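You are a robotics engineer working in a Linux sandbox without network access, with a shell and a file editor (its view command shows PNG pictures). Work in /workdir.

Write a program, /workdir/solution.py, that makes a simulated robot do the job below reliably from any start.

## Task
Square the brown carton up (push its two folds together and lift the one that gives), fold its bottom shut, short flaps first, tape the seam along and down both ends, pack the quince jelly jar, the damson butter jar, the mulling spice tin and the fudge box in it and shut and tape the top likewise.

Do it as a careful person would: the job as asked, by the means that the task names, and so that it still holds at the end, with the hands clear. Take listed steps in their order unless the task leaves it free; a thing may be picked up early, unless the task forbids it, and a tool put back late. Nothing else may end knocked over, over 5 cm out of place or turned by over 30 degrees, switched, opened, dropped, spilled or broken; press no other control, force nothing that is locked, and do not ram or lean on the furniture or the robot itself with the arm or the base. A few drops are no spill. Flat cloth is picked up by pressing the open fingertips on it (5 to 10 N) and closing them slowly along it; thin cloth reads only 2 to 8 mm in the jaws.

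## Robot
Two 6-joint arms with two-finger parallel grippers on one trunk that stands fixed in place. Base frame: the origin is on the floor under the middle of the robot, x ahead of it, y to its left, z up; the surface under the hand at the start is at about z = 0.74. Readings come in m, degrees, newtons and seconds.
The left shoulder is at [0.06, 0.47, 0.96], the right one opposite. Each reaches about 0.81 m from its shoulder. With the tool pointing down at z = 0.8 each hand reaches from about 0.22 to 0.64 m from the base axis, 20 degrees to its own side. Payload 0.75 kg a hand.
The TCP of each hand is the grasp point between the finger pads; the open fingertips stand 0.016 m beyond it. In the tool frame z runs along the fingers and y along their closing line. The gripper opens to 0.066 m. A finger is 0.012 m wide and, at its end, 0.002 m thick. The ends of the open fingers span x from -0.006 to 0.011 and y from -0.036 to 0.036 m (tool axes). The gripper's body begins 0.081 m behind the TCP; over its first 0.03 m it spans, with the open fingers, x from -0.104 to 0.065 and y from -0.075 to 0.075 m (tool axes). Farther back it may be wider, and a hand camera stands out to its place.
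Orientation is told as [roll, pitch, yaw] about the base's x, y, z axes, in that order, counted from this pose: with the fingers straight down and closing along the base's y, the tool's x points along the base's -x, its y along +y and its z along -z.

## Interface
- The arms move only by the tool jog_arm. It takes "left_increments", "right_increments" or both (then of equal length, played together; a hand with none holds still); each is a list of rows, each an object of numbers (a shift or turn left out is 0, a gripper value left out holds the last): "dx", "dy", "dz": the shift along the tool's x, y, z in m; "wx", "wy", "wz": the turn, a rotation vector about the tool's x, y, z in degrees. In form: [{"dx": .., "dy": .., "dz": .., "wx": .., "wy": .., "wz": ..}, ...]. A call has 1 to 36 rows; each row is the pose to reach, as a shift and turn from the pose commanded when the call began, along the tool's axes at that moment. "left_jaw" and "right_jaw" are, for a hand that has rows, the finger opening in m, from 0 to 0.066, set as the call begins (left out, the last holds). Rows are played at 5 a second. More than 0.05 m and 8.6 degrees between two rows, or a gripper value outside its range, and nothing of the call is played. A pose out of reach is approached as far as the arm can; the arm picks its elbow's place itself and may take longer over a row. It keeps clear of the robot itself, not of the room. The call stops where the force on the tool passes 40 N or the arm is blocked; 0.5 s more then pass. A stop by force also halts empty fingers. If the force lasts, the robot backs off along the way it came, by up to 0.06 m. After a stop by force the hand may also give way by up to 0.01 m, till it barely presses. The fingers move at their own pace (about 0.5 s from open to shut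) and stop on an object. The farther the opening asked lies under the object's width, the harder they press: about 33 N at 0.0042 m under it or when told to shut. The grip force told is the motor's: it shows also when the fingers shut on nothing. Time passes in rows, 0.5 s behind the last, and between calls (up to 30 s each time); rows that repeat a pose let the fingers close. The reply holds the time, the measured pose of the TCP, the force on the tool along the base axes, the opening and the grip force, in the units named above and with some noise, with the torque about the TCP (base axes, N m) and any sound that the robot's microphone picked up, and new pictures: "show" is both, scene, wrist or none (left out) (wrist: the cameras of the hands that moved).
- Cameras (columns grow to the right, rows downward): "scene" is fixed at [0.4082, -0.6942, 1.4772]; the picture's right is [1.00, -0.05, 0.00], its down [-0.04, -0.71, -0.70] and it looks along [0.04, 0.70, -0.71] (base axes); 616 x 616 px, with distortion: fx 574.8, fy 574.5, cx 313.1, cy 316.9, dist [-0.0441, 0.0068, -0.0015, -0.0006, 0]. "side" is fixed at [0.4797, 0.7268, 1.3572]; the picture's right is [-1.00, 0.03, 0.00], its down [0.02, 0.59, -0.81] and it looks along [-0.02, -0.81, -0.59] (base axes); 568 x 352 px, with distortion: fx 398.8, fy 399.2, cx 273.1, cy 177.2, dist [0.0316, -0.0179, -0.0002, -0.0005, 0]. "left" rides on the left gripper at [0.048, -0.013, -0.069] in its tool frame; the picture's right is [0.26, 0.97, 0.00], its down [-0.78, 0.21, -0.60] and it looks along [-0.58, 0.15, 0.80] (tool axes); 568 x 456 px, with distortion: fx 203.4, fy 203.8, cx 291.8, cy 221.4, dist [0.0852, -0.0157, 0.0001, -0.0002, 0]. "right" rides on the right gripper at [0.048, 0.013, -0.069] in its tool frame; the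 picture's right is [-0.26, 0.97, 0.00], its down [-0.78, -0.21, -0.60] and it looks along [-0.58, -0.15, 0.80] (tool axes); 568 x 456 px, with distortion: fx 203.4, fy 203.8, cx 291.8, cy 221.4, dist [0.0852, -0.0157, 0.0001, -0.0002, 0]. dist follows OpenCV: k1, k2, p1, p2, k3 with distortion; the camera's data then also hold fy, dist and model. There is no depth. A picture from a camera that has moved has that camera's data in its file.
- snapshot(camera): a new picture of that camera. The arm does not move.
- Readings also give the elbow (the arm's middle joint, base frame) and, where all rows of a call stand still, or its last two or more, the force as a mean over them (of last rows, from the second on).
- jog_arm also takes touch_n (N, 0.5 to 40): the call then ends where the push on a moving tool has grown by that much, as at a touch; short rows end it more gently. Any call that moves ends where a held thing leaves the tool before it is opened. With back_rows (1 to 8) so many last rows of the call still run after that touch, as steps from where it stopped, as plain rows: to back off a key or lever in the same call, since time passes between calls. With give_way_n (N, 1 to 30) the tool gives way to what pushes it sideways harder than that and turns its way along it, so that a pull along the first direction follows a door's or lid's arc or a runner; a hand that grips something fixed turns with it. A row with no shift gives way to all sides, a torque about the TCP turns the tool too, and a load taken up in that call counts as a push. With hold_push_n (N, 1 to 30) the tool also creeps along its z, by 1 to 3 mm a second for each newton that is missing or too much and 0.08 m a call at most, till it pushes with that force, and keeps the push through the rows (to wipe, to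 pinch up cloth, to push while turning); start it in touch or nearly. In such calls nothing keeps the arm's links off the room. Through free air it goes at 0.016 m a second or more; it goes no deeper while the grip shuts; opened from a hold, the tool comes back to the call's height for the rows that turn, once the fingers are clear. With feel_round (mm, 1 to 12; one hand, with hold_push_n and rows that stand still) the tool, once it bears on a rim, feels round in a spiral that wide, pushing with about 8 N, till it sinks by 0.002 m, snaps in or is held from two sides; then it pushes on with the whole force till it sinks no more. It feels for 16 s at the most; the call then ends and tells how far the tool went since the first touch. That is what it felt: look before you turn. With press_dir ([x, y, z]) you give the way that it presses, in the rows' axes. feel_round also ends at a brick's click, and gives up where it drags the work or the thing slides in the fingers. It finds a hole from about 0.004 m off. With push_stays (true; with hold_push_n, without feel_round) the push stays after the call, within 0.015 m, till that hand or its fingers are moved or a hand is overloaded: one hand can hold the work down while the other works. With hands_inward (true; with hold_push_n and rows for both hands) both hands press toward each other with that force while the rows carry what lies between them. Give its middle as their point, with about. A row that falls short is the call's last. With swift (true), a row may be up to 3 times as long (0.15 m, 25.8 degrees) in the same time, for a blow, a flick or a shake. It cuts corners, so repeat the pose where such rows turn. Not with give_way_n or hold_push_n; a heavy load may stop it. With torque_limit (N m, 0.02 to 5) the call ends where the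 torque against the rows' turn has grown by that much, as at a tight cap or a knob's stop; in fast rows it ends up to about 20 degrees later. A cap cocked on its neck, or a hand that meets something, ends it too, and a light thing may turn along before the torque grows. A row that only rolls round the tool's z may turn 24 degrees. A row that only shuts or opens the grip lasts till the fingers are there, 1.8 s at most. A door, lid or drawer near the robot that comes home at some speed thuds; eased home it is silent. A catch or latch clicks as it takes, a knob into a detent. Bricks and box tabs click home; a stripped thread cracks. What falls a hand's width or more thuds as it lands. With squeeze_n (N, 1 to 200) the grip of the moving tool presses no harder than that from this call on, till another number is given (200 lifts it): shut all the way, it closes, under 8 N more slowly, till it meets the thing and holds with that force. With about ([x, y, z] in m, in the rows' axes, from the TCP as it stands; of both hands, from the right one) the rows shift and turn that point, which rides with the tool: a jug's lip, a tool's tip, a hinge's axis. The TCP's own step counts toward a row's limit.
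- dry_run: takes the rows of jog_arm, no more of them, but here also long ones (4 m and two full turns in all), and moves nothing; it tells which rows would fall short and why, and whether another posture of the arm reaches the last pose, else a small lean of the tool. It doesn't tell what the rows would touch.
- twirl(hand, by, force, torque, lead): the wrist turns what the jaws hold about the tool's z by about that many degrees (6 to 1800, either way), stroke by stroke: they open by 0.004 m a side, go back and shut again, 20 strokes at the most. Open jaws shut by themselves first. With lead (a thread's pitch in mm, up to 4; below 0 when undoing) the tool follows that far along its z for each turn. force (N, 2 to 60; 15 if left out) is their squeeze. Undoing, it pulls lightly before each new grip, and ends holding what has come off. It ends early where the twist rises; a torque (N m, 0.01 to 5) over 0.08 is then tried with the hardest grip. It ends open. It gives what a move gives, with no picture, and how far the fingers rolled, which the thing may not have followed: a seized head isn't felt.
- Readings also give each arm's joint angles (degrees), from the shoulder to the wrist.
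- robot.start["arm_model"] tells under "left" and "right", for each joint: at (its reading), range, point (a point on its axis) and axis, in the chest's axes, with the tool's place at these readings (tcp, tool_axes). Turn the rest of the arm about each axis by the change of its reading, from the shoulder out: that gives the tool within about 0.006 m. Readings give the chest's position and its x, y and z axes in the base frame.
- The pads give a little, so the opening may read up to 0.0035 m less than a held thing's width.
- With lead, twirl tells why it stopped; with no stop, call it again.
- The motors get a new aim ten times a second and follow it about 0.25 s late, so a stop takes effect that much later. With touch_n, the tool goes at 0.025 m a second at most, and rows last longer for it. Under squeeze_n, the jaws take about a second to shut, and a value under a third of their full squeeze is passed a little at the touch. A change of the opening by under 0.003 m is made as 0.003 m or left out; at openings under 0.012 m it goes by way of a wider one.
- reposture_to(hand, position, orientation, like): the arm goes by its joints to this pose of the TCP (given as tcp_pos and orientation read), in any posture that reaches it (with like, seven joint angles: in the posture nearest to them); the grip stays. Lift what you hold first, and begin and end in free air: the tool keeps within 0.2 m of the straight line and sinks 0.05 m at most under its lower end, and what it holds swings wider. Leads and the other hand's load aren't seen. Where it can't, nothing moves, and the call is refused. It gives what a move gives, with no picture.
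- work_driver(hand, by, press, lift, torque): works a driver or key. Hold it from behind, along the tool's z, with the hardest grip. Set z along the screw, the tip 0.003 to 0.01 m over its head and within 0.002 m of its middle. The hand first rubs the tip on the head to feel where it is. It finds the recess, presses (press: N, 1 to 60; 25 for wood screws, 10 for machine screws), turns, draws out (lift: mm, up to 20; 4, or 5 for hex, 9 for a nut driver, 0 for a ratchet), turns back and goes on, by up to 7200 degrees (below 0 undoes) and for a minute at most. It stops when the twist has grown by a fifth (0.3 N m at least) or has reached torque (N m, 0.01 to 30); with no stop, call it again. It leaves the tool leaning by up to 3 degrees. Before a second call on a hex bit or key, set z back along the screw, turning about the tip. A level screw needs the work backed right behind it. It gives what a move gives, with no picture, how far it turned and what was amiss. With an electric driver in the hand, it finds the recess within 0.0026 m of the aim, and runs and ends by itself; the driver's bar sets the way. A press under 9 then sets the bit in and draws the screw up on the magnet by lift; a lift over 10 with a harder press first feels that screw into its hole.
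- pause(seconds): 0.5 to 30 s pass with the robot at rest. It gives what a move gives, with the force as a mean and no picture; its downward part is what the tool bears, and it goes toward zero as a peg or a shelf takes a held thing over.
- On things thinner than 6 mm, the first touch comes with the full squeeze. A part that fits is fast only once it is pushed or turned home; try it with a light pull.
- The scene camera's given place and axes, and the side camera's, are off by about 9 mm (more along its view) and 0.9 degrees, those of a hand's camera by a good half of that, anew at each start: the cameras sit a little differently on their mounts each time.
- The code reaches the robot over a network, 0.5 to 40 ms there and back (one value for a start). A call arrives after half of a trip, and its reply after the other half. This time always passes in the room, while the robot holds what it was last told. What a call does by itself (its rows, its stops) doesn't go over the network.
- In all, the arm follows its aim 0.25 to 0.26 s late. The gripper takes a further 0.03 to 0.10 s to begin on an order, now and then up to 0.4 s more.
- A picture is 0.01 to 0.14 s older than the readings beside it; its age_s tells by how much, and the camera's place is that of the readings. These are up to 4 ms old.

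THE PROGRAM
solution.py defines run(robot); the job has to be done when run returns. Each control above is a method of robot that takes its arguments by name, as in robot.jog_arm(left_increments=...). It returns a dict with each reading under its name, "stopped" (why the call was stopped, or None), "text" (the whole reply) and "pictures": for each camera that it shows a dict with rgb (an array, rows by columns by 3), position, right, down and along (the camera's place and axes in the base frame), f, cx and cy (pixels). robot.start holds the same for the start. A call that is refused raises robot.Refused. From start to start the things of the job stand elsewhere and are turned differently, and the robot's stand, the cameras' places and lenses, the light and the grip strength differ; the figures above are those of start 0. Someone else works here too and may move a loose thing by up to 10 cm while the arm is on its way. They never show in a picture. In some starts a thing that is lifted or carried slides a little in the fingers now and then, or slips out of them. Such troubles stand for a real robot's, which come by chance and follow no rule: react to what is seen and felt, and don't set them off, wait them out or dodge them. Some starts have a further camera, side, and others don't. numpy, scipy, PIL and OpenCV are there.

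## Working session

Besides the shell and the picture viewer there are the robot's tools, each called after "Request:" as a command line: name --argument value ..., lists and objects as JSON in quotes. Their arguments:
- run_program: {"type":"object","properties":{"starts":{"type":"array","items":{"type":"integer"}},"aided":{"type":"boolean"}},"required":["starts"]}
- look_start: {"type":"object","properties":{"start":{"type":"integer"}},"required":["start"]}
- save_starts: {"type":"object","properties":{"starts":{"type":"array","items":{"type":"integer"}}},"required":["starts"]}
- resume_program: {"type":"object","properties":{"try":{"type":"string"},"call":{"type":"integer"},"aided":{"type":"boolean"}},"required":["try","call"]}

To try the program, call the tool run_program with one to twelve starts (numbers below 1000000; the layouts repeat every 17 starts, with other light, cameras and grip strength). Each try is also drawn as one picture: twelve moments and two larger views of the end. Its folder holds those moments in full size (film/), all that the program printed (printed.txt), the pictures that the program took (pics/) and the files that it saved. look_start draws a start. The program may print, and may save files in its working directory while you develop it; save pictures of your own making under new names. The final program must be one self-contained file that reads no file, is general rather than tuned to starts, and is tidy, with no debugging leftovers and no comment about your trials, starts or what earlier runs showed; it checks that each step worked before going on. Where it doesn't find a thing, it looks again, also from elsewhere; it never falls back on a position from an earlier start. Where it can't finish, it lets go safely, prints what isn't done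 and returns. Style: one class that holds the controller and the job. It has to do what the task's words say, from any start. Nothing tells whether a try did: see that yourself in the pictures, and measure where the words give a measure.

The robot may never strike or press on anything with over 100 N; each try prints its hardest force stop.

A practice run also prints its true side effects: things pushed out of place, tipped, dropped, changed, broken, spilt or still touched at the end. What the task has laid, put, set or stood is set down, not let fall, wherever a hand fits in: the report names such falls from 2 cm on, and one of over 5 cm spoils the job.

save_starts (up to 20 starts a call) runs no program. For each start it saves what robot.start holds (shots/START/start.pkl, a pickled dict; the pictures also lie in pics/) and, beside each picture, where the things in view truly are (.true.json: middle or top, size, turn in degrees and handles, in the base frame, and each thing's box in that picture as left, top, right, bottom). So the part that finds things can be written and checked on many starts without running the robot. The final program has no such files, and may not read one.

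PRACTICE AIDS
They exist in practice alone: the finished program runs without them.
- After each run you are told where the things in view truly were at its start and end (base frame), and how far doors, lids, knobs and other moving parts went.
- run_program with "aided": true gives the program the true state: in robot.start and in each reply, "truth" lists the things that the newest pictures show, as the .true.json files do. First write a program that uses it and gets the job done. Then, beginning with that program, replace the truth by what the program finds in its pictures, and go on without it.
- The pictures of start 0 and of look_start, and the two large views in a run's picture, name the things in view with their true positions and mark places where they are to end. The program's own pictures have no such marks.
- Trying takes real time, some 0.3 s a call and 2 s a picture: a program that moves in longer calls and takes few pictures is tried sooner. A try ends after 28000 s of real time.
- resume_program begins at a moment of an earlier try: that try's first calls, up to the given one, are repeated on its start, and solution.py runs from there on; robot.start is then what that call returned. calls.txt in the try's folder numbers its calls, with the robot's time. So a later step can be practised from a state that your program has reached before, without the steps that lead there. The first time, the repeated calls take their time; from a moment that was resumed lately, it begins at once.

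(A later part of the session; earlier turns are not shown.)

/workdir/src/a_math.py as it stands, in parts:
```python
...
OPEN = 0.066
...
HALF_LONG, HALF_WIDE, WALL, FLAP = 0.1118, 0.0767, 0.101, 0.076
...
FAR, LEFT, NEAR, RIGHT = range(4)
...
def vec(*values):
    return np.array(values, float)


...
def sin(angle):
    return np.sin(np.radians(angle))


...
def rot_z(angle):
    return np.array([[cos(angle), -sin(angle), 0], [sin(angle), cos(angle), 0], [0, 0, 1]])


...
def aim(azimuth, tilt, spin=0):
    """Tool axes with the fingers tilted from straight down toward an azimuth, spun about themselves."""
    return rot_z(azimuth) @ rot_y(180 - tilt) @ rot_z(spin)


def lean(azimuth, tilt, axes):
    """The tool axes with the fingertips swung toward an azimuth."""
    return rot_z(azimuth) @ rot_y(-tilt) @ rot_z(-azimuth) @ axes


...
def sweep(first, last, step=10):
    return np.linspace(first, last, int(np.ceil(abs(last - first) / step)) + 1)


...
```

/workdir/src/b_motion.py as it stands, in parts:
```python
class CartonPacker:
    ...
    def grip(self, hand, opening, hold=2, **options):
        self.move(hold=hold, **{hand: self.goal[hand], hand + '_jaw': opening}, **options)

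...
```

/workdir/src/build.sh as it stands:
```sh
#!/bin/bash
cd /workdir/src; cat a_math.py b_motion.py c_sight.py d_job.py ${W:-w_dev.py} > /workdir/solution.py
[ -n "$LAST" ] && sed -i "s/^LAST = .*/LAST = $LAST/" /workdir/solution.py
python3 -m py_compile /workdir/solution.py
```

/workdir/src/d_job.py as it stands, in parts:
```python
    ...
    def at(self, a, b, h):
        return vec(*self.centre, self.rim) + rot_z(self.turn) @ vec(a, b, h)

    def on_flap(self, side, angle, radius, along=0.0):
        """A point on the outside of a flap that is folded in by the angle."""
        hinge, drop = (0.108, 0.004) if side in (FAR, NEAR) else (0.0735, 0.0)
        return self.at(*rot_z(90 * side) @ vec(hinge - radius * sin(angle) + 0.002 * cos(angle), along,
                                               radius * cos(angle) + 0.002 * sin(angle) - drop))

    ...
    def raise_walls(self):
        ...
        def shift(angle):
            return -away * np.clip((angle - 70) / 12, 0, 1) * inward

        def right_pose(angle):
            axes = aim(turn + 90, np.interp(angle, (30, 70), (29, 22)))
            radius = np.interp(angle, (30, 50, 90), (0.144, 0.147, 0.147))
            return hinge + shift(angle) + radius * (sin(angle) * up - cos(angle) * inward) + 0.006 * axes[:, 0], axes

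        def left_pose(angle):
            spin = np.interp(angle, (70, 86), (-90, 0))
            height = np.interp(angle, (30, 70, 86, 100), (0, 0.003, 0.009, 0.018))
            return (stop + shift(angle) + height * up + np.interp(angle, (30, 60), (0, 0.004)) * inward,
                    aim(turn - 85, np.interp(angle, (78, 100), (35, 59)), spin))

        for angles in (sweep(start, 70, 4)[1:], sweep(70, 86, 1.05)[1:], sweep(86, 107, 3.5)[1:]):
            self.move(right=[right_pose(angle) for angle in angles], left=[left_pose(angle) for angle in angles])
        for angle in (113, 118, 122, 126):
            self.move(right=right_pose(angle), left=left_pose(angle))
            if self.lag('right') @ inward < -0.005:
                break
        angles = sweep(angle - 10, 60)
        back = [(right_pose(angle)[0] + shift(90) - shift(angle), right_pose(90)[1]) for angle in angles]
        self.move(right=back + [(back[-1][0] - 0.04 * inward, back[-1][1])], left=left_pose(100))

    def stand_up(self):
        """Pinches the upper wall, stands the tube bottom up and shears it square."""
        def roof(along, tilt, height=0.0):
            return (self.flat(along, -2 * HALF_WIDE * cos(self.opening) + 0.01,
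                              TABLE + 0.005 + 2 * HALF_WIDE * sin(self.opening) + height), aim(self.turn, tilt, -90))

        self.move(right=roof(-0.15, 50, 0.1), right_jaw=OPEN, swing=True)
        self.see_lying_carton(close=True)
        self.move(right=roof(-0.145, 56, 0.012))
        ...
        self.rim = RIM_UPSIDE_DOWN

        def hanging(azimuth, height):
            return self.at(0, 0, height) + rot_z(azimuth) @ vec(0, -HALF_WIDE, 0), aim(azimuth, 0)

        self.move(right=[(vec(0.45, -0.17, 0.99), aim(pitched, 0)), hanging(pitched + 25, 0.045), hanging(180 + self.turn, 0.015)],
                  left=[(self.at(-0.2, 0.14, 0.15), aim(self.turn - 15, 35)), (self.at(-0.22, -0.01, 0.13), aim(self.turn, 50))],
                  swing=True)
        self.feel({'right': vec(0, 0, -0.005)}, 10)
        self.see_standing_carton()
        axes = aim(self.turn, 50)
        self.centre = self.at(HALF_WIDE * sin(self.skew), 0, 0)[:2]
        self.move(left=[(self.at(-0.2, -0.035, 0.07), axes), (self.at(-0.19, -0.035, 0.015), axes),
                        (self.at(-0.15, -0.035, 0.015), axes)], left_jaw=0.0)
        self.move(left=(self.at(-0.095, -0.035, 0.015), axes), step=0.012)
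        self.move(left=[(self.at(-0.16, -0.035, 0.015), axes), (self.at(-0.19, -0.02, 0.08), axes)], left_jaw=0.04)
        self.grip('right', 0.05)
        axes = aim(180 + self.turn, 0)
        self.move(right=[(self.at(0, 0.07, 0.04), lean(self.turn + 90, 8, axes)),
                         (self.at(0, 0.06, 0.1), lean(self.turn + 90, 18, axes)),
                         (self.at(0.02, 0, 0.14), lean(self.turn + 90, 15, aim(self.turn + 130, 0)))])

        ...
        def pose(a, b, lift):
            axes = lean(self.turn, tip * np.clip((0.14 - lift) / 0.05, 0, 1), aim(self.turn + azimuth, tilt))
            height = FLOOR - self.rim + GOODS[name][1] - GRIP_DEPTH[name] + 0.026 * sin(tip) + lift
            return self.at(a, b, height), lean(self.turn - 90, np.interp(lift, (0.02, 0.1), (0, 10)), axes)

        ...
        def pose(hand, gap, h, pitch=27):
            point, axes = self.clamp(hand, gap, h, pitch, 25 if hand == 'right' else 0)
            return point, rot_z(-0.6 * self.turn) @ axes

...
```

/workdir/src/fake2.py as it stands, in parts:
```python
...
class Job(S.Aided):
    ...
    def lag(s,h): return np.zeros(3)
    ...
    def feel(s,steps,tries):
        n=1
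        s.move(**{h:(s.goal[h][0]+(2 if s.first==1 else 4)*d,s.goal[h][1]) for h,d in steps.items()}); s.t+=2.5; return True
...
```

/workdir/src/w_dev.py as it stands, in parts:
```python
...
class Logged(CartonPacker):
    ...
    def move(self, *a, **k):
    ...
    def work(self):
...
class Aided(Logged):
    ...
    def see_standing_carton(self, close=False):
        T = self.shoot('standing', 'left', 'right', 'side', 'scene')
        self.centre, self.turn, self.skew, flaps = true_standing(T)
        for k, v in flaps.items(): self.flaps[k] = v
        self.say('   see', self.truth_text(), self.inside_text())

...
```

```bash
cd /workdir/runs; for k in 2 13; do grep -E "raise_walls|square_up|stand_up|see|Error" 039_start$k/out.txt | cut -c1-150; echo; done
```

```text
[48] raise_walls:406 t=39.8 C(444,-152,742) y-96 t0 th70 |l e=[15 13 -4] F=[ 20 -10  -8] w=0 |r e=[ 4 -3  5] F=[-2 -6  0] w=0
[49] raise_walls:406 t=43.6 C(430,-177,745) y-94 t2 th92 |l e=[ 3  6 -5] F=[ 15 -12  -9] w=0 |r e=[ 4 -1  6] F=[-10  -5   9] w=0
[50] raise_walls:406 t=45.3 C(432,-180,753) y-95 t6 th115 |l e=[ 8  7 -2] F=[3 5 2] w=0 |r e=[ 7 -8  6] F=[ -9 -13   8] w=0
[51] raise_walls:408 t=46.1 C(435,-183,755) y-96 t7 th120 |l e=[18 15 -2] F=[ 4 14  4] w=0 |r e=[ 10 -14   8] F=[ -9 -21  12] w=0
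[52] raise_walls:413 t=48.2 C(428,-187,742) y-95 t0 th57 |l e=[ 0  3 -2] F=[0 1 4] w=0 |r e=[0 1 4] F=[5 1 0] w=0
[53] square_up:341 t=49.8 C(428,-187,742) y-95 t0 th57 |l e=[ 3  0 -4] F=[ 11 -11  -8] w=0 |r e=[-1  0 -5] F=[ 1  1 -8] w=0
[54] square_up:342 t=52.1 C(428,-187,742) y-95 t0 th57 |l e=[ 1  0 -4] F=[ 0  0 -9] w=0 |r e=[ 1  0 -3] F=[10 -1  4] w=0
[59] stand_up:421 t=55.2 C(428,-187,742) y-95 t0 th57 |r e=[-1  0  1] F=[0 1 6] w=66
[64] stand_up:423 t=56.7 C(428,-187,742) y-95 t0 th57 |r e=[-2  2  2] F=[0 2 5] w=66
[65] stand_up:424 t=59.1 C(437,-188,742) y-94 t0 th57 |r e=[0 3 0] F=[-3 -5  7] w=66
[66] stand_up:425 t=60.6 C(429,-192,750) y-94 t4 th59 |r e=[0 3 0] F=[-2 -4  7] w=3
[67] stand_up:428 t=61.9 C(427,-209,835) y-95 t5 th65 |r e=[ 1  1 -5] F=[ -2   0 -11] w=3
[68] stand_up:436 t=68.7 S(374,-102,896) A-23 t90 sk24 F-0 L-1 N-0 R0 |l e=[0 0 1] F=[ 1 12 -2] w=0 |r e=[0 0 8] F=[3 3 5] w=3
[69] stand_up:439 t=69.7 S(372,-102,889) A-22 t90 sk26 F-0 L-1 N-0 R0 |r e=[0 1 6] F=[0 0 0] w=3
[70] stand_up:439 t=70.4 S(372,-101,889) A-22 t90 sk25 F-0 L-1 N-0 R0 |r e=[ 0  1 11] F=[7 7 4] w=3
   see S(372,-101,889) A-22 t90 sk25 F-0 L-1 N-0 R0 
[75] stand_up:443 t=72.7 S(380,-107,887) A-22 t90 sk19 F-0 L-1 N-0 R0 |l e=[-2  1  0] F=[-3 17  0] w=0
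[76] stand_up:445 t=74.2 S(416,-126,883) A-21 t90 sk-10 F-0 L-1 N-0 R0 |l e=[-4  0  0] F=[-6 19 -1] w=0
[77] stand_up:446 t=76.0 S(379,-108,884) A-22 t90 sk20 F-0 L-1 N-0 R0 |l e=[ 0  0 -2] F=[  2 -19  -1] w=40
[78] stand_up:447 t=77.5 S(372,-108,866) A-22 t90 sk19 F-0 L-1 N0 R0 |r e=[0 1 6] F=[-3 -3 -1] w=50
[79] stand_up:449 t=80.8 S(372,-108,866) A-22 t90 sk19 F-0 L-1 N0 R0 |r e=[-1  0 -5] F=[ 6  6 -2] w=50
   see S(372,-108,866) A-22 t90 sk19 F-0 L-1 N0 R0 
   see S(308,-159,871) A30 t93 sk44 F1 L-6 N1 R0 
    raise RuntimeError(f'a place is out of the {hand} arm\'s reach')
RuntimeError: a place is out of the left arm's reach

[44] raise_walls:406 t=35.9 C(403,-214,742) y-86 t0 th66 |l e=[ 2  3 -5] F=[ 6 -6 -7] w=0 |r e=[ 4 -6  3] F=[ 1 -6 -2] w=0
[45] raise_walls:406 t=39.6 C(402,-244,745) y-87 t2 th84 |l e=[ 4  5 -5] F=[ 14 -15 -10] w=0 |r e=[ 5 -3  7] F=[-4 -4  5] w=0
[46] raise_walls:406 t=41.4 C(402,-244,747) y-87 t3 th108 |l e=[ 0  2 -6] F=[  6 -11  -7] w=0 |r e=[ 6  4 10] F=[-8 -2 13] w=0
[47] raise_walls:408 t=42.1 C(406,-245,747) y-88 t3 th111 |l e=[ 7  7 -7] F=[ 5 -1 -6] w=0 |r e=[ 8 -4 14] F=[ -8 -11  22] w=0
[48] raise_walls:408 t=42.8 C(409,-246,748) y-89 t3 th114 |l e=[15 12 -7] F=[ 5  7 -6] w=0 |r e=[ 14 -11  18] F=[ -9 -20  24] w=0
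[49] raise_walls:413 t=44.9 C(407,-243,742) y-90 t0 th52 |l e=[ 1  4 -7] F=[ 2 -5 -5] w=0 |r e=[ 0 -1  1] F=[-11   4   0] w=0
[50] square_up:341 t=46.3 C(407,-243,742) y-90 t0 th52 |l e=[ 2  0 -3] F=[ 10 -13  -8] w=0 |r e=[ 1 -2 -4] F=[ 2  0 -8] w=0
[51] square_up:342 t=49.2 C(407,-243,742) y-90 t0 th52 |l e=[ 1  0 -2] F=[ 2 -3 -4] w=0 |r e=[ 0  0 -1] F=[10 -2  3] w=0
[56] stand_up:421 t=52.7 C(407,-243,742) y-90 t0 th52 |r e=[ 0 -1 -2] F=[ 2 11  1] w=66
[61] stand_up:423 t=54.1 C(407,-243,742) y-90 t0 th52 |r e=[1 2 2] F=[1 1 6] w=66
[62] stand_up:424 t=56.5 C(417,-241,742) y-89 t0 th51 |r e=[1 3 0] F=[-6 -3 10] w=66
[63] stand_up:425 t=58.0 C(411,-249,752) y-88 t4 th57 |r e=[ 1  3 -1] F=[-2 -1 10] w=3
[64] stand_up:428 t=59.4 C(410,-269,846) y-90 t5 th62 |r e=[ 0  0 -4] F=[  0  -1 -13] w=2
[65] stand_up:436 t=66.3 S(362,-100,904) A-25 t91 sk27 F-0 L1 N-0 R0 |l e=[-1  0 -1] F=[ 2 14 -4] w=0 |r e=[0 1 5] F=[ 9 10  3] w=2
[66] stand_up:439 t=67.1 S(362,-101,898) A-25 t91 sk26 F-0 L1 N-0 R0 |r e=[0 0 4] F=[15 17  3] w=2
[67] stand_up:439 t=67.8 S(362,-101,891) A-25 t91 sk26 F-0 L1 N-0 R0 |r e=[0 1 2] F=[15 19  3] w=2
[68] stand_up:439 t=68.5 S(362,-100,886) A-25 t91 sk26 F-0 L1 N-0 R0 |r e=[0 1 2] F=[14 18  2] w=2
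[69] stand_up:439 t=69.2 S(362,-101,881) A-25 t91 sk26 F-0 L1 N-0 R0 |r e=[0 0 1] F=[18 21  5] w=2
[70] stand_up:439 t=70.1 S(362,-100,879) A-25 t91 sk26 F-0 L1 N-0 R0 |r e=[-1  1  5] F=[ 6  8 -2] w=2
   see S(362,-101,879) A-25 t91 sk26 F-0 L1 N-0 R0 
[75] stand_up:443 t=72.1 S(366,-106,878) A-24 t90 sk22 F-0 L1 N-0 R0 |l e=[ 0  1 -1] F=[-2 17  0] w=0
[76] stand_up:445 t=73.6 S(397,-126,874) A-24 t91 sk-5 F-0 L1 N-0 R0 |l e=[-3  0 -2] F=[-6 20 -1] w=0
[77] stand_up:446 t=75.3 S(366,-106,877) A-24 t90 sk23 F-0 L1 N-0 R0 |l e=[-3 -1 -2] F=[  1 -18   0] w=40
[78] stand_up:447 t=76.8 S(360,-103,866) A-26 t90 sk23 F0 L1 N-0 R0 |r e=[0 0 6] F=[8 9 1] w=50
[79] stand_up:449 t=80.2 S(360,-103,866) A-26 t90 sk23 F0 L1 N-0 R0 |r e=[ 1  2 -3] F=[14 12  4] w=50
   see S(360,-103,866) A-26 t90 sk23 F0 L1 N-0 R0 
   see S(315,-133,866) A31 t90 sk54 F1 L-6 N1 R0 
    raise RuntimeError(f'a place is out of the {hand} arm\'s reach')
RuntimeError: a place is out of the left arm's reach
```

```bash
cd /workdir/runs; for k in 2 11; do grep -A12 "=== 3" 039_start$k/out.txt | cut -c1-170; echo; done; ls 039_start2/film; ls 039_start2/pics | tail -30 | grep png
```

```text
=== 3 fold the bottom shut call=79 t=80.8 W=361
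   see S(372,-108,866) A-22 t90 sk19 F-0 L-1 N0 R0 
[84] fold_short_flaps:473 t=83.0 S(372,-108,866) A-22 t90 sk19 F-0 L-1 N0 R0 |l e=[-2  0 -2] F=[ -1 -18   1] w=40 |r e=[0 0 1] F=[-17 -13  -9] w=66
[85] fold_short_flaps:475 t=84.1 S(372,-108,866) A-22 t90 sk19 F-0 L-1 N0 R0 |l e=[-3 -1  1] F=[-3 16  1] w=40 |r e=[1 0 2] F=[4 2 6] w=66
[86] fold_short_flaps:477 t=87.1 S(311,-164,873) A30 t93 sk44 F1 L-7 N1 R0 |l e=[-2  0  3] F=[-3  0  7] w=40 |r e=[ 6  0 11] F=[ 8  2 21] w=66
[87] fold_short_flaps:478 t=88.6 S(308,-160,872) A30 t93 sk44 F1 L-6 N1 R0 |l e=[-1  0 -4] F=[  1 -17  -2] w=40
[88] twist_left_flap_in:486 t=90.2 S(308,-159,871) A30 t93 sk44 F1 L-6 N1 R0 |l e=[-2  0 -4] F=[ -1 -14  -6] w=50
   see S(308,-159,871) A30 t93 sk44 F1 L-6 N1 R0 
[92] twist_left_flap_in:488 t=90.2 S(308,-159,871) A30 t93 sk44 F1 L-6 N1 R0 |l e=[-2  0 -4] F=[ -1 -14  -6] w=50
=== FAILED  self.twist_left_flap_in()
    ~~~~~~~~~~~~~~~~~~~~~~~^^
  File "solution.py", line 488, in twist_left_flap_in
    self.move(left=[pinch(0, 0.06), pinch(0)])

=== 3 fold the bottom shut call=75 t=76.2 W=336
   see S(362,-105,866) A-23 t90 sk22 F0 L-1 N-0 R0 
[80] fold_short_flaps:473 t=78.3 S(362,-105,866) A-23 t90 sk22 F0 L-1 N-0 R0 |l e=[-2  0 -3] F=[  0 -17   0] w=40 |r e=[1 0 0] F=[-16 -12  -9] w=66
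[81] fold_short_flaps:475 t=79.4 S(362,-105,866) A-23 t90 sk22 F0 L-1 N-0 R0 |l e=[-1  1  1] F=[-2 16 -1] w=40 |r e=[1 0 2] F=[4 3 6] w=66
[82] fold_short_flaps:477 t=82.5 S(352,-110,866) A22 t90 sk63 F2 L-8 N1 R1 |l e=[-1 -5 17] F=[-2 -4 15] w=40 |r e=[ 5 -3  8] F=[ 5  2 17] w=66
[83] fold_short_flaps:478 t=84.1 S(351,-108,866) A22 t90 sk62 F2 L-7 N1 R0 |l e=[ 0  0 -3] F=[  0 -16  -3] w=40
[84] twist_left_flap_in:486 t=85.6 S(351,-108,866) A22 t90 sk62 F2 L-7 N1 R0 |l e=[-1 -1 -2] F=[ -1 -14  -6] w=50
   see S(351,-108,866) A22 t90 sk62 F2 L-7 N1 R0 
[88] twist_left_flap_in:488 t=85.6 S(351,-108,866) A22 t90 sk62 F2 L-7 N1 R0 |l e=[-1 -1 -2] F=[ -1 -14  -6] w=50
=== FAILED  self.twist_left_flap_in()
    ~~~~~~~~~~~~~~~~~~~~~~~^^
  File "solution.py", line 488, in twist_left_flap_in
    self.move(left=[pinch(0, 0.06), pinch(0)])

00_0s.png
01_6s.png
02_12s.png
03_21s.png
04_32s.png
05_44s.png
06_52s.png
07_61s.png
08_71s.png
09_81s.png
10_90s.png
11_90s.png
081_right.png
082_side.png
083_scene.png
090_left.png
091_right.png
092_side.png
094_scene.png
101_left.png
102_right.png
103_side.png
104_scene.png
105_scene.png
106_right.png
107_left.png
108_side.png
```

```bash
cd /workdir/src; cat > x_sh.py <<'E'


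class Exp(Aided):
    def shut_flaps(self):
        self.see_standing_carton()
        right_axes, left_axes = aim(self.turn, 0, -90), aim(self.turn, 50)
        d = 0.025
        def far(angle): return self.on_flap(FAR, angle, 0.055, d) - rot_z(self.turn) @ vec(0.035, 0, 0), right_axes
        def near(angle): return self.on_flap(NEAR, angle, 0.05, d), left_axes
        self.move(right=(self.at(0.095, d, 0.11), lean(self.turn + 90, 5, right_axes)), right_jaw=OPEN,
                  left=(self.at(-0.17, -d, 0.08), left_axes), left_jaw=0.0, swing=True)
        self.move(right=far(-28), left=near(-28))
        for a in (-15, -10, -5, 0, 5, 10, 15, 20, 25, 30, 40, 50, 60, 70, 80):
            self.move(right=far(a), left=near(a))
        for a in (60, 40, 20, 0, -20): self.move(right=far(a), left=near(a))


def run(robot):
    Exp(robot).work()
E
W="w_dev.py x_sh.py" LAST=3 bash build.sh; grep "=== 3" ../runs/039_start13/out.txt
```

```text
=== 3 fold the bottom shut call=79 t=80.2 W=358
```

Request:
resume_program --try "039_start13" --call 79 --aided true

```text
start 13: the program ran to its end; ended at 98 s after 26 calls; force stops 0; side effects: none; picture: runs/040_start13/film.png
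truly, at the start (base frame, m): brown carton middle [0.37, -0.24, 0.742], turned -90.0 degrees; quince jelly jar middle [0.508, 0.187, 0.784], turned -89.0 degrees; brown carton inside top [0.325, -0.24, 0.818], turned -90.0 degrees; damson butter jar middle [0.5, 0.097, 0.784], turned -89.0 degrees; mulling spice tin middle [0.409, 0.196, 0.773], turned -103.0 degrees; fudge box middle [0.401, 0.106, 0.766], turned -92.0 degrees; preserves board middle [0.454, 0.146, 0.744], turned -95.0 degrees; brown carton left wall middle [0.37, -0.205, 0.748], turned to 2.0 degrees (shut 90.0, open 0.0); brown carton left bottom flap middle [0.285, -0.205, 0.748], turned to 0.0 degrees (shut 90.0, open 0.0); brown carton front bottom flap middle [0.281, -0.24, 0.742], turned to 0.0 degrees (shut 90.0, open 0.0); brown carton left top flap middle [0.455, -0.205, 0.748], turned to 0.0 degrees (shut 90.0, open 0.0); brown carton front top flap middle [0.459, -0.24, 0.742], turned to 0.0 degrees (shut 90.0, open 0.0); brown carton back wall middle [0.37, -0.39, 0.751], turned to 178.0 degrees (shut 90.0, open 0.0); brown carton back bottom flap middle [0.281, -0.39, 0.751], turned to 0.0 degrees (shut 90.0, open 0.0); brown carton back top flap middle [0.459, -0.39, 0.751], turned to 0.0 degrees (shut 90.0, open 0.0); carton leaflet middle [0.636, -0.181, 0.873], turned -89.0 degrees
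truly, at the end (base frame, m): brown carton middle [0.353, -0.181, 0.866], turned 39.0 degrees; quince jelly jar middle [0.508, 0.187, 0.784], turned -89.0 degrees; brown carton inside top [0.304, -0.122, 0.911], turned 39.0 degrees; damson butter jar middle [0.5, 0.097, 0.784], turned -89.0 degrees; mulling spice tin middle [0.409, 0.196, 0.773], turned -103.0 degrees; fudge box middle [0.401, 0.106, 0.766], turned -92.0 degrees; brown carton right bottom flap middle [0.448, -0.036, 0.951], turned to 1.4 degrees (shut 90.0, open 0.0); brown carton front bottom flap middle [0.353, -0.181, 0.955], turned to 0.2 degrees (shut 90.0, open 0.0); brown carton left bottom flap middle [0.276, -0.175, 0.951], turned to 1.2 degrees (shut 90.0, open 0.0); brown carton back bottom flap middle [0.371, -0.029, 0.955], turned to -1.4 degrees (shut 90.0, open 0.0); brown carton right wall middle [0.449, -0.036, 0.866], turned to 42.6 degrees (shut 90.0, open 0.0); brown carton left wall middle [0.275, -0.175, 0.866], turned to 42.6 degrees (shut 90.0, open 0.0); brown carton back wall middle [0.371, -0.03, 0.866], turned to 137.4 degrees (shut 90.0, open 0.0); brown carton left top flap middle [0.275, -0.175, 0.782], turned to -0.5 degrees (shut 90.0, open 0.0); brown carton right top flap middle [0.449, -0.036, 0.782], turned to -0.0 degrees (shut 90.0, open 0.0); brown carton front top flap middle [0.352, -0.18, 0.778], turned to 1.1 degrees (shut 90.0, open 0.0)
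truly, parts that move: brown carton left wall turns from 90 (shut) to 0 (open) degrees: 2 at the start, 2 to 113.5 on the way, 42.6 at the end; brown carton left bottom flap turns from 90 (shut) to 0 (open) degrees: 0 at the start, 0 to 3.1 on the way, 1.2 at the end; brown carton front bottom flap turns from 90 (shut) to 0 (open) degrees: 0 at the start, 0 to 0.2 on the way, 0.2 at the end; brown carton left top flap turns from 90 (shut) to 0 (open) degrees: 0 at the start, -0.5 to 0 on the way, -0.5 at the end; brown carton front top flap turns from 90 (shut) to 0 (open) degrees: 0 at the start, 0 to 1.4 on the way, 1.1 at the end; brown carton back wall turns from 90 (shut) to 0 (open) degrees: 178 at the start, 66.5 to 178 on the way, 137.4 at the end; brown carton back bottom flap turns from 90 (shut) to 0 (open) degrees: 0 at the start, -5.1 to 1.4 on the way, -1.4 at the end; brown carton back top flap turns from 90 (shut) to 0 (open) degrees: 0 at the start, -1.7 to 0.2 on the way, -0.6 at the end
```

```bash
cd /workdir/runs; cut -c1-170 $(ls -d 04* | tail -1)/out.txt
```

```text
resumed /workdir/runs/039_start13/states.pkl 3
=== 3 fold the bottom shut call=79 t=80.2 W=0
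   see S(360,-103,866) A-26 t90 sk23 F0 L1 N-0 R0 
[84] shut_flaps:981 t=82.2 S(360,-103,866) A-26 t90 sk23 F0 L1 N-0 R0 |l e=[-2 -1 -1] F=[  0 -18   0] w=0 |r e=[ 0 -1  2] F=[-18 -14 -11] w=66
[85] shut_flaps:983 t=83.4 S(360,-103,866) A-26 t90 sk23 F0 L1 N-0 R0 |l e=[-1 -1  1] F=[-2 15  0] w=0 |r e=[ 0 -2  2] F=[2 2 6] w=66
[86] shut_flaps:985 t=84.1 S(360,-104,866) A-25 t90 sk24 F0 L1 N-0 R0 |l e=[-2 -2 -1] F=[-1 17 -1] w=0 |r e=[ 3  0 -4] F=[16 15  2] w=66
[87] shut_flaps:985 t=84.8 S(358,-108,866) A-22 t90 sk25 F0 L1 N0 R0 |l e=[-1 -1 -1] F=[-2 18 -2] w=0 |r e=[ 3  0 -4] F=[20 18  3] w=66
[88] shut_flaps:985 t=85.5 S(354,-112,866) A-19 t90 sk25 F0 L1 N0 R0 |l e=[-1  0 -2] F=[-3 18 -1] w=0 |r e=[ 2 -1 -4] F=[19 18  2] w=66
[89] shut_flaps:985 t=86.3 S(349,-118,866) A-15 t90 sk26 F0 L1 N0 R0 |l e=[-2  0 -1] F=[-3 17 -1] w=0 |r e=[ 2 -1 -3] F=[20 18  4] w=66
[90] shut_flaps:985 t=87.0 S(344,-124,866) A-10 t90 sk28 F0 L1 N0 R0 |l e=[-2  0 -1] F=[-4 18 -1] w=0 |r e=[ 2  0 -3] F=[20 18  4] w=66
[91] shut_flaps:985 t=87.7 S(340,-132,866) A-4 t90 sk31 F1 L1 N0 R0 |l e=[-1  0 -1] F=[-3 17  0] w=0 |r e=[ 2 -1 -4] F=[20 17  4] w=66
[92] shut_flaps:985 t=88.4 S(336,-140,866) A1 t90 sk33 F1 L1 N0 R0 |l e=[-1  0 -2] F=[-4 18 -2] w=0 |r e=[ 1 -1 -3] F=[19 17  4] w=66
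[93] shut_flaps:985 t=89.1 S(336,-142,866) A3 t90 sk35 F1 L-0 N2 R0 |l e=[-2 -1 -1] F=[-4 19 -1] w=0 |r e=[ 3 -2 -2] F=[19 17  5] w=66
[94] shut_flaps:985 t=89.9 S(334,-142,866) A5 t90 sk36 F2 L-1 N2 R0 |l e=[-2  0 -1] F=[-4 18 -1] w=0 |r e=[ 3 -2 -1] F=[18 16  5] w=66
[95] shut_flaps:985 t=90.6 S(334,-142,866) A6 t90 sk37 F2 L-2 N3 R0 |l e=[-3 -1  0] F=[-5 19  1] w=0 |r e=[ 5 -3  0] F=[18 15  5] w=66
[96] shut_flaps:985 t=91.3 S(336,-136,866) A12 t90 sk43 F2 L-3 N2 R0 |l e=[-6 -3  3] F=[-6 18  2] w=0 |r e=[ 5 -4  1] F=[18 14  6] w=66
[97] shut_flaps:985 t=92.0 S(340,-131,866) A17 t90 sk46 F2 L-4 N2 R0 |l e=[-7 -3  5] F=[-7 19  3] w=0 |r e=[ 6 -3  3] F=[18 14  5] w=66
[98] shut_flaps:985 t=92.9 S(344,-125,866) A23 t90 sk50 F2 L-5 N2 R0 |l e=[-7 -3  7] F=[-8 15  5] w=0 |r e=[ 7 -4  5] F=[17 14  7] w=66
[99] shut_flaps:985 t=93.7 S(349,-117,866) A30 t90 sk53 F2 L-5 N2 R0 |l e=[-6 -4  7] F=[-7 17  6] w=0 |r e=[ 6 -3  6] F=[15 13  6] w=66
[100] shut_flaps:985 t=94.4 S(353,-110,866) A36 t90 sk54 F2 L-4 N1 R0 |l e=[-4 -4  6] F=[-6 11  4] w=0 |r e=[ 5 -2 11] F=[6 6 4] w=66
[101] shut_flaps:986 t=95.1 S(358,-105,868) A39 t91 sk50 F1 L-1 N1 R0 |l e=[-1 -2  0] F=[  4 -18  -2] w=0 |r e=[ 2  0 10] F=[-8 -9 -5] w=66
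[102] shut_flaps:986 t=95.8 S(362,-106,866) A39 t90 sk46 F1 L-1 N1 R0 |l e=[-1 -1 -1] F=[  4 -20  -3] w=0 |r e=[2 0 2] F=[-14 -14  -5] w=66
[103] shut_flaps:986 t=96.6 S(362,-106,866) A39 t90 sk46 F1 L-1 N1 R0 |l e=[-1 -2 -1] F=[  3 -19  -1] w=0 |r e=[1 0 1] F=[-16 -14  -6] w=66
[104] shut_flaps:986 t=97.3 S(362,-106,866) A39 t90 sk46 F1 L-1 N1 R0 |l e=[ 1 -1 -2] F=[  2 -18   0] w=0 |r e=[ 1 -1  1] F=[-16 -14  -6] w=66
[105] shut_flaps:986 t=98.0 S(362,-106,866) A39 t90 sk46 F1 L-1 N1 R0 |l e=[ 1 -3 -2] F=[  2 -18  -2] w=0 |r e=[1 0 1] F=[-17 -15  -6] w=66
=== END 98.0
```

```bash
cd /workdir/src; python3 - <<'E'
s=open('d_job.py').read()
i=s.index("        def left_pose(angle):"); j=s.index("    def stand_up(self):")
s=s[:i]+'''        def left_pose(angle):
            height = np.interp(angle, (30, 70, 86, 102), (0, 0.003, 0.01, 0.028))
            out = np.interp(angle, (30, 60, 86, 102, 126), (0, 0.004, 0.004, 0.013, 0.026))
            return (stop + shift(angle) + height * up + out * inward,
                    aim(turn - 85, np.interp(angle, (78, 102), (35, 62)), np.interp(angle, (70, 86), (-90, 0))))

        for angles in (sweep(start, 70, 4)[1:], sweep(70, 86, 1.05)[1:], sweep(86, 116, 3.5)[1:]):
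            self.move(right=[right_pose(angle) for angle in angles], left=[left_pose(angle) for angle in angles])
        for angle in (122, 127, 131, 135, 139):
            self.move(right=right_pose(angle), left=left_pose(angle))
            if self.lag('right') @ inward < -0.007:
                break
        angles = sweep(angle - 10, 60)
        back = [(right_pose(angle)[0] + shift(90) - shift(angle), right_pose(90)[1]) for angle in angles]
        self.move(right=back + [(back[-1][0] - 0.04 * inward, back[-1][1])], left=[left_pose(max(angle, 110)) for angle in angles])

'''+s[j:]
i=s.index("        self.feel({'right': vec(0, 0, -0.005)}, 10)\n        self.see_standing_carton()"); j=s.index("        self.grip('right', 0.05)")
s=s[:i]+'''        self.feel({'right': vec(0, 0, -0.005)}, 10)
        self.move(right=self.pose('right'), right_jaw=0.014, hold=2)
        self.grip('right', 0.0)
        self.see_standing_carton()
        axes = aim(self.turn, 50)
        self.centre = self.at(HALF_WIDE * sin(self.skew), 0, 0)[:2]
        self.move(left=[(self.at(-0.2, -0.035, 0.07), axes), (self.at(-0.19, -0.035, 0.015), axes),
                        (self.at(-0.15, -0.035, 0.015), axes)], left_jaw=0.0)
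        self.move(left=(self.at(-0.092, -0.035, 0.015), axes), step=0.012)
        self.move(left=(self.at(-0.135, -0.035, 0.015), axes), step=0.006)
        self.move(left=[(self.at(-0.16, -0.035, 0.015), axes), (self.at(-0.19, -0.02, 0.08), axes)], left_jaw=0.04)
'''+s[j:]
open('d_job.py','w').write(s)
E
LAST=4 bash build.sh; python3 fake2.py 11 16 13 2 | head -8
```

```text
11 ok 199; 16 ok 214; 13 ok 214; 2 ok 214; 
1 raise_walls 406 left fast joint : 13:-15
1 raise_walls 408 left quince jar : 11:11
1 raise_walls 413 left quince jar : 11:11
2 stand_up 423 right platform : 11:20 16:18 13:18 2:20
2 stand_up 424 right platform : 11:20 16:16 13:16 2:20
2 stand_up 425 right platform : 16:20 13:20
3 fold_long_flaps 509 hands : 11:24 16:24 13:24 2:24
```

Request:
run_program --starts '[2,11,13,16]' --aided true

```text
start 2: the program ran to its end; ended at 100 s after 117 calls; force stops 1, the hardest at 42 N; side effects: none; picture: runs/041_start2/film.png
truly, at the start (base frame, m): brown carton middle [0.47, -0.19, 0.742], turned -90.0 degrees; quince jelly jar middle [0.487, 0.152, 0.784], turned 154.0 degrees; brown carton inside top [0.425, -0.19, 0.818], turned -90.0 degrees; damson butter jar middle [0.41, 0.199, 0.784], turned 154.0 degrees; mulling spice tin middle [0.54, 0.237, 0.773], turned 140.0 degrees; fudge box middle [0.463, 0.284, 0.766], turned 151.0 degrees; preserves board middle [0.475, 0.218, 0.744], turned 148.0 degrees; brown carton left bottom flap middle [0.385, -0.155, 0.748], turned to 0.0 degrees (shut 90.0, open 0.0); brown carton front bottom flap middle [0.381, -0.19, 0.742], turned to 0.0 degrees (shut 90.0, open 0.0); brown carton left wall middle [0.47, -0.155, 0.748], turned to 2.0 degrees (shut 90.0, open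 0.0); brown carton back bottom flap middle [0.381, -0.34, 0.751], turned to 0.0 degrees (shut 90.0, open 0.0); brown carton right bottom flap middle [0.385, -0.375, 0.744], turned to -0.0 degrees (shut 90.0, open 0.0); brown carton back wall middle [0.47, -0.34, 0.751], turned to 178.0 degrees (shut 90.0, open 0.0); brown carton left top flap middle [0.555, -0.155, 0.748], turned to 0.0 degrees (shut 90.0, open 0.0); brown carton front top flap middle [0.559, -0.19, 0.742], turned to 0.0 degrees (shut 90.0, open 0.0); brown carton right wall middle [0.47, -0.375, 0.744], turned to 2.0 degrees (shut 90.0, open 0.0)
truly, at the end (base frame, m): brown carton middle [0.489, -0.046, 0.742], turned -113.0 degrees; quince jelly jar middle [0.487, 0.152, 0.784], turned 154.0 degrees; brown carton inside top [0.448, -0.029, 0.818], turned -113.0 degrees; damson butter jar middle [0.411, 0.199, 0.784], turned 154.0 degrees; mulling spice tin middle [0.54, 0.237, 0.773], turned 140.0 degrees; fudge box middle [0.463, 0.284, 0.766], turned 151.0 degrees; brown carton left wall middle [0.502, -0.014, 0.748], turned to 2.0 degrees (shut 90.0, open 0.0); brown carton right wall middle [0.418, -0.217, 0.744], turned to 2.0 degrees (shut 90.0, open 0.0); brown carton right bottom flap middle [0.339, -0.185, 0.744], turned to -0.0 degrees (shut 90.0, open 0.0); brown carton left bottom flap middle [0.424, 0.019, 0.748], turned to 0.0 degrees (shut 90.0, open 0.0); preserves board middle [0.475, 0.218, 0.744], turned 148.0 degrees; brown carton back wall middle [0.431, -0.185, 0.751], turned to 178.0 degrees (shut 90.0, open 0.0); brown carton left top flap middle [0.581, -0.046, 0.748], turned to 0.0 degrees (shut 90.0, open 0.0); brown carton back bottom flap middle [0.349, -0.151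, 0.751], turned to 0.0 degrees (shut 90.0, open 0.0); brown carton right top flap middle [0.496, -0.25, 0.744], turned to -0.0 degrees (shut 90.0, open 0.0); brown carton front bottom flap middle [0.407, -0.012, 0.742], turned to 0.0 degrees (shut 90.0, open 0.0)
truly, parts that move: brown carton left bottom flap turns from 90 (shut) to 0 (open) degrees: 0 at the start, 0 to 0 on the way, 0 at the end; brown carton front bottom flap turns from 90 (shut) to 0 (open) degrees: 0 at the start, 0 to 0 on the way, 0 at the end; brown carton left wall turns from 90 (shut) to 0 (open) degrees: 2 at the start, 2 to 2 on the way, 2 at the end; brown carton back bottom flap turns from 90 (shut) to 0 (open) degrees: 0 at the start, 0 to 0 on the way, 0 at the end; brown carton right bottom flap turns from 90 (shut) to 0 (open) degrees: -0 at the start, -0 to -0 on the way, -0 at the end; brown carton back wall turns from 90 (shut) to 0 (open) degrees: 178 at the start, 178 to 178 on the way, 178 at the end; brown carton left top flap turns from 90 (shut) to 0 (open) degrees: 0 at the start, 0 to 0 on the way, 0 at the end; brown carton front top flap turns from 90 (shut) to 0 (open) degrees: 0 at the start, 0 to 0 on the way, 0 at the end

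start 11: the program ran to its end; ended at 118 s after 118 calls; force stops 0; side effects: none; picture: runs/041_start11/film.png
truly, at the start (base frame, m): brown carton middle [0.42, -0.04, 0.742], turned -90.0 degrees; quince jelly jar middle [0.421, 0.304, 0.784], turned 176.0 degrees; brown carton inside top [0.375, -0.04, 0.818], turned -90.0 degrees; damson butter jar middle [0.333, 0.32, 0.784], turned 176.0 degrees; mulling spice tin middle [0.439, 0.402, 0.773], turned 162.0 degrees; fudge box middle [0.351, 0.418, 0.766], turned 173.0 degrees; brown carton left bottom flap middle [0.335, -0.005, 0.748], turned to 0.0 degrees (shut 90.0, open 0.0); brown carton front bottom flap middle [0.331, -0.04, 0.742], turned to 0.0 degrees (shut 90.0, open 0.0); brown carton left wall middle [0.42, -0.005, 0.748], turned to 2.0 degrees (shut 90.0, open 0.0); preserves board middle [0.386, 0.361, 0.744], turned 170.0 degrees; brown carton back bottom flap middle [0.331, -0.19, 0.751], turned to 0.0 degrees (shut 90.0, open 0.0); brown carton left top flap middle [0.505, -0.005, 0.748], turned to 0.0 degrees (shut 90.0, open 0.0); brown carton back wall middle [0.42, -0.19, 0.751], turned to 178.0 degrees (shut 90.0, open 0.0); brown carton front top flap middle [0.509, -0.04, 0.742], turned to 0.0 degrees (shut 90.0, open 0.0); brown carton right bottom flap middle [0.335, -0.225, 0.744], turned to -0.0 degrees (shut 90.0, open 0.0); brown carton right wall middle [0.42, -0.225, 0.744], turned to 2.0 degrees (shut 90.0, open 0.0)
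truly, at the end (base frame, m): brown carton middle [0.446, -0.225, 0.866], turned 8.0 degrees; quince jelly jar middle [0.421, 0.304, 0.784], turned 176.0 degrees; brown carton inside top [0.435, -0.149, 0.911], turned 8.0 degrees; damson butter jar middle [0.333, 0.32, 0.784], turned 176.0 degrees; mulling spice tin middle [0.439, 0.402, 0.773], turned 162.0 degrees; fudge box middle [0.351, 0.418, 0.766], turned 173.0 degrees; brown carton back bottom flap middle [0.43, -0.089, 0.951], turned to 26.0 degrees (shut 90.0, open 0.0); brown carton front bottom flap middle [0.442, -0.201, 0.946], turned to 40.7 degrees (shut 90.0, open 0.0); brown carton left bottom flap middle [0.364, -0.159, 0.915], turned to 86.9 degrees (shut 90.0, open 0.0); brown carton back wall middle [0.427, -0.073, 0.866], turned to 90.9 degrees (shut 90.0, open 0.0); brown carton right bottom flap middle [0.51, -0.139, 0.916], turned to 85.2 degrees (shut 90.0, open 0.0); brown carton left wall middle [0.326, -0.164, 0.866], turned to 89.1 degrees (shut 90.0, open 0.0); brown carton right wall middle [0.547, -0.134, 0.866], turned to 89.1 degrees (shut 90.0, open 0.0); brown carton front top flap middle [0.446, -0.224, 0.778], turned to 1.6 degrees (shut 90.0, open 0.0); brown carton back top flap middle [0.427, -0.074, 0.778], turned to 1.3 degrees (shut 90.0, open 0.0); brown carton left top flap middle [0.325, -0.164, 0.782], turned to -0.4 degrees (shut 90.0, open 0.0)
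truly, parts that move: brown carton left bottom flap turns from 90 (shut) to 0 (open) degrees: 0 at the start, 0 to 107.5 on the way, 86.9 at the end; brown carton front bottom flap turns from 90 (shut) to 0 (open) degrees: 0 at the start, -1.7 to 69.4 on the way, 40.7 at the end; brown carton left wall turns from 90 (shut) to 0 (open) degrees: 2 at the start, 2 to 135 on the way, 89.1 at the end; brown carton back bottom flap turns from 90 (shut) to 0 (open) degrees: 0 at the start, -7.3 to 68 on the way, 26 at the end; brown carton left top flap turns from 90 (shut) to 0 (open) degrees: 0 at the start, -0.4 to 0 on the way, -0.4 at the end; brown carton back wall turns from 90 (shut) to 0 (open) degrees: 178 at the start, 45 to 178 on the way, 90.9 at the end; brown carton front top flap turns from 90 (shut) to 0 (open) degrees: 0 at the start, -0.1 to 2.7 on the way, 1.6 at the end; brown carton right bottom flap turns from 90 (shut) to 0 (open) degrees: -0 at the start, -0 to 95.3 on the way, 85.2 at the end

start 13: the program ran to its end; ended at 117 s after 119 calls; force stops 1, the hardest at 40 N; side effects: gift carton is still touched; gift carton back is still touched; gift carton back bottom is still touched; gift carton front bottom is still touched; picture: runs/041_start13/film.png
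truly, at the start (base frame, m): brown carton middle [0.37, -0.24, 0.742], turned -90.0 degrees; quince jelly jar middle [0.508, 0.187, 0.784], turned -89.0 degrees; brown carton inside top [0.325, -0.24, 0.818], turned -90.0 degrees; damson butter jar middle [0.5, 0.097, 0.784], turned -89.0 degrees; mulling spice tin middle [0.409, 0.196, 0.773], turned -103.0 degrees; fudge box middle [0.401, 0.106, 0.766], turned -92.0 degrees; preserves board middle [0.454, 0.146, 0.744], turned -95.0 degrees; brown carton left wall middle [0.37, -0.205, 0.748], turned to 2.0 degrees (shut 90.0, open 0.0); brown carton left bottom flap middle [0.285, -0.205, 0.748], turned to 0.0 degrees (shut 90.0, open 0.0); brown carton front bottom flap middle [0.281, -0.24, 0.742], turned to 0.0 degrees (shut 90.0, open 0.0); brown carton left top flap middle [0.455, -0.205, 0.748], turned to 0.0 degrees (shut 90.0, open 0.0); brown carton front top flap middle [0.459, -0.24, 0.742], turned to 0.0 degrees (shut 90.0, open 0.0); brown carton back wall middle [0.37, -0.39, 0.751], turned to 178.0 degrees (shut 90.0, open 0.0); brown carton back bottom flap middle [0.281, -0.39, 0.751], turned to 0.0 degrees (shut 90.0, open 0.0); brown carton back top flap middle [0.459, -0.39, 0.751], turned to 0.0 degrees (shut 90.0, open 0.0); carton leaflet middle [0.636, -0.181, 0.873], turned -89.0 degrees
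truly, at the end (base frame, m): brown carton middle [0.383, -0.223, 0.915], turned 7.0 degrees; quince jelly jar middle [0.508, 0.187, 0.784], turned -89.0 degrees; brown carton inside top [0.372, -0.136, 0.922], turned 7.0 degrees; damson butter jar middle [0.5, 0.097, 0.784], turned -89.0 degrees; mulling spice tin middle [0.409, 0.196, 0.773], turned -103.0 degrees; fudge box middle [0.401, 0.106, 0.766], turned -92.0 degrees; brown carton back bottom flap middle [0.361, -0.053, 0.93], turned to 8.8 degrees (shut 90.0, open 0.0); brown carton front bottom flap middle [0.378, -0.184, 0.995], turned to 1.9 degrees (shut 90.0, open 0.0); brown carton back wall middle [0.365, -0.086, 0.848], turned to 89.8 degrees (shut 90.0, open 0.0); brown carton left bottom flap middle [0.296, -0.139, 0.933], turned to 74.2 degrees (shut 90.0, open 0.0); brown carton right bottom flap middle [0.446, -0.12, 0.935], turned to 70.5 degrees (shut 90.0, open 0.0); brown carton front top flap middle [0.387, -0.261, 0.835], turned to 1.3 degrees (shut 90.0, open 0.0); brown carton back top flap middle [0.37, -0.13, 0.772], turned to 9.8 degrees (shut 90.0, open 0.0); brown carton left wall middle [0.263, -0.169, 0.882], turned to 90.2 degrees (shut 90.0, open 0.0); brown carton right wall middle [0.485, -0.141, 0.882], turned to 90.2 degrees (shut 90.0, open 0.0); brown carton right top flap middle [0.489, -0.178, 0.805], turned to 1.3 degrees (shut 90.0, open 0.0)
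truly, parts that move: brown carton left wall turns from 90 (shut) to 0 (open) degrees: 2 at the start, 2 to 135 on the way, 90.2 at the end; brown carton left bottom flap turns from 90 (shut) to 0 (open) degrees: 0 at the start, 0 to 110.7 on the way, 74.2 at the end; brown carton front bottom flap turns from 90 (shut) to 0 (open) degrees: 0 at the start, -1.6 to 2.1 on the way, 1.9 at the end; brown carton left top flap turns from 90 (shut) to 0 (open) degrees: 0 at the start, -2.2 to 0 on the way, -2.2 at the end; brown carton front top flap turns from 90 (shut) to 0 (open) degrees: 0 at the start, -0.4 to 3.2 on the way, 1.3 at the end; brown carton back wall turns from 90 (shut) to 0 (open) degrees: 178 at the start, 45 to 178 on the way, 89.8 at the end; brown carton back bottom flap turns from 90 (shut) to 0 (open) degrees: 0 at the start, -1.6 to 47.8 on the way, 8.8 at the end; brown carton back top flap turns from 90 (shut) to 0 (open) degrees: 0 at the start, -1.4 to 9.8 on the way, 9.8 at the end

start 16: the program ran to its end; ended at 121 s after 120 calls; force stops 1, the hardest at 40 N; side effects: gift carton back is still touched; gift carton front bottom is still touched; picture: runs/041_start16/film.png
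truly, at the start (base frame, m): brown carton middle [0.37, -0.19, 0.742], turned -90.0 degrees; quince jelly jar middle [0.45, 0.175, 0.784], turned -84.0 degrees; brown carton inside top [0.325, -0.19, 0.818], turned -90.0 degrees; damson butter jar middle [0.45, 0.085, 0.784], turned -84.0 degrees; mulling spice tin middle [0.35, 0.175, 0.773], turned -98.0 degrees; fudge box middle [0.35, 0.085, 0.766], turned -87.0 degrees; preserves board middle [0.4, 0.13, 0.744], turned -90.0 degrees; brown carton left bottom flap middle [0.285, -0.155, 0.748], turned to 0.0 degrees (shut 90.0, open 0.0); brown carton left wall middle [0.37, -0.155, 0.748], turned to 2.0 degrees (shut 90.0, open 0.0); brown carton front bottom flap middle [0.281, -0.19, 0.742], turned to 0.0 degrees (shut 90.0, open 0.0); brown carton left top flap middle [0.455, -0.155, 0.748], turned to 0.0 degrees (shut 90.0, open 0.0); brown carton back bottom flap middle [0.281, -0.34, 0.751], turned to 0.0 degrees (shut 90.0, open 0.0); brown carton back wall middle [0.37, -0.34, 0.751], turned to 178.0 degrees (shut 90.0, open 0.0); brown carton front top flap middle [0.459, -0.19, 0.742], turned to 0.0 degrees (shut 90.0, open 0.0); brown carton right bottom flap middle [0.285, -0.375, 0.744], turned to -0.0 degrees (shut 90.0, open 0.0); brown carton right wall middle [0.37, -0.375, 0.744], turned to 2.0 degrees (shut 90.0, open 0.0)
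truly, at the end (base frame, m): brown carton middle [0.395, -0.195, 0.906], turned 11.0 degrees; quince jelly jar middle [0.45, 0.175, 0.784], turned -84.0 degrees; brown carton inside top [0.379, -0.11, 0.926], turned 11.0 degrees; damson butter jar middle [0.45, 0.085, 0.784], turned -84.0 degrees; mulling spice tin middle [0.35, 0.175, 0.773], turned -98.0 degrees; fudge box middle [0.35, 0.085, 0.766], turned -87.0 degrees; brown carton back bottom flap middle [0.366, -0.029, 0.946], turned to 6.2 degrees (shut 90.0, open 0.0); brown carton front bottom flap middle [0.39, -0.168, 0.99], turned to 2.1 degrees (shut 90.0, open 0.0); brown carton back wall middle [0.37, -0.05, 0.86], turned to 91.3 degrees (shut 90.0, open 0.0); brown carton left bottom flap middle [0.3, -0.119, 0.949], turned to 54.9 degrees (shut 90.0, open 0.0); brown carton right bottom flap middle [0.453, -0.092, 0.936], turned to 76.4 degrees (shut 90.0, open 0.0); brown carton front top flap middle [0.4, -0.218, 0.82], turned to 4.2 degrees (shut 90.0, open 0.0); brown carton left wall middle [0.273, -0.144, 0.883], turned to 88.7 degrees (shut 90.0, open 0.0); brown carton back top flap middle [0.376, -0.078, 0.776], turned to 2.6 degrees (shut 90.0, open 0.0); brown carton right wall middle [0.493, -0.101, 0.883], turned to 88.7 degrees (shut 90.0, open 0.0); brown carton right top flap middle [0.497, -0.126, 0.802], turned to 0.9 degrees (shut 90.0, open 0.0)
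truly, parts that move: brown carton left bottom flap turns from 90 (shut) to 0 (open) degrees: 0 at the start, 0 to 103.8 on the way, 54.9 at the end; brown carton left wall turns from 90 (shut) to 0 (open) degrees: 2 at the start, 2 to 135 on the way, 88.7 at the end; brown carton front bottom flap turns from 90 (shut) to 0 (open) degrees: 0 at the start, -2.5 to 2.1 on the way, 2.1 at the end; brown carton left top flap turns from 90 (shut) to 0 (open) degrees: 0 at the start, -1.2 to 0 on the way, -1.2 at the end; brown carton back bottom flap turns from 90 (shut) to 0 (open) degrees: 0 at the start, -2.3 to 28.6 on the way, 6.2 at the end; brown carton back wall turns from 90 (shut) to 0 (open) degrees: 178 at the start, 45 to 178 on the way, 91.3 at the end; brown carton front top flap turns from 90 (shut) to 0 (open) degrees: 0 at the start, 0 to 17.3 on the way, 4.2 at the end; brown carton right bottom flap turns from 90 (shut) to 0 (open) degrees: -0 at the start, -0 to 131.9 on the way, 76.4 at the end
```

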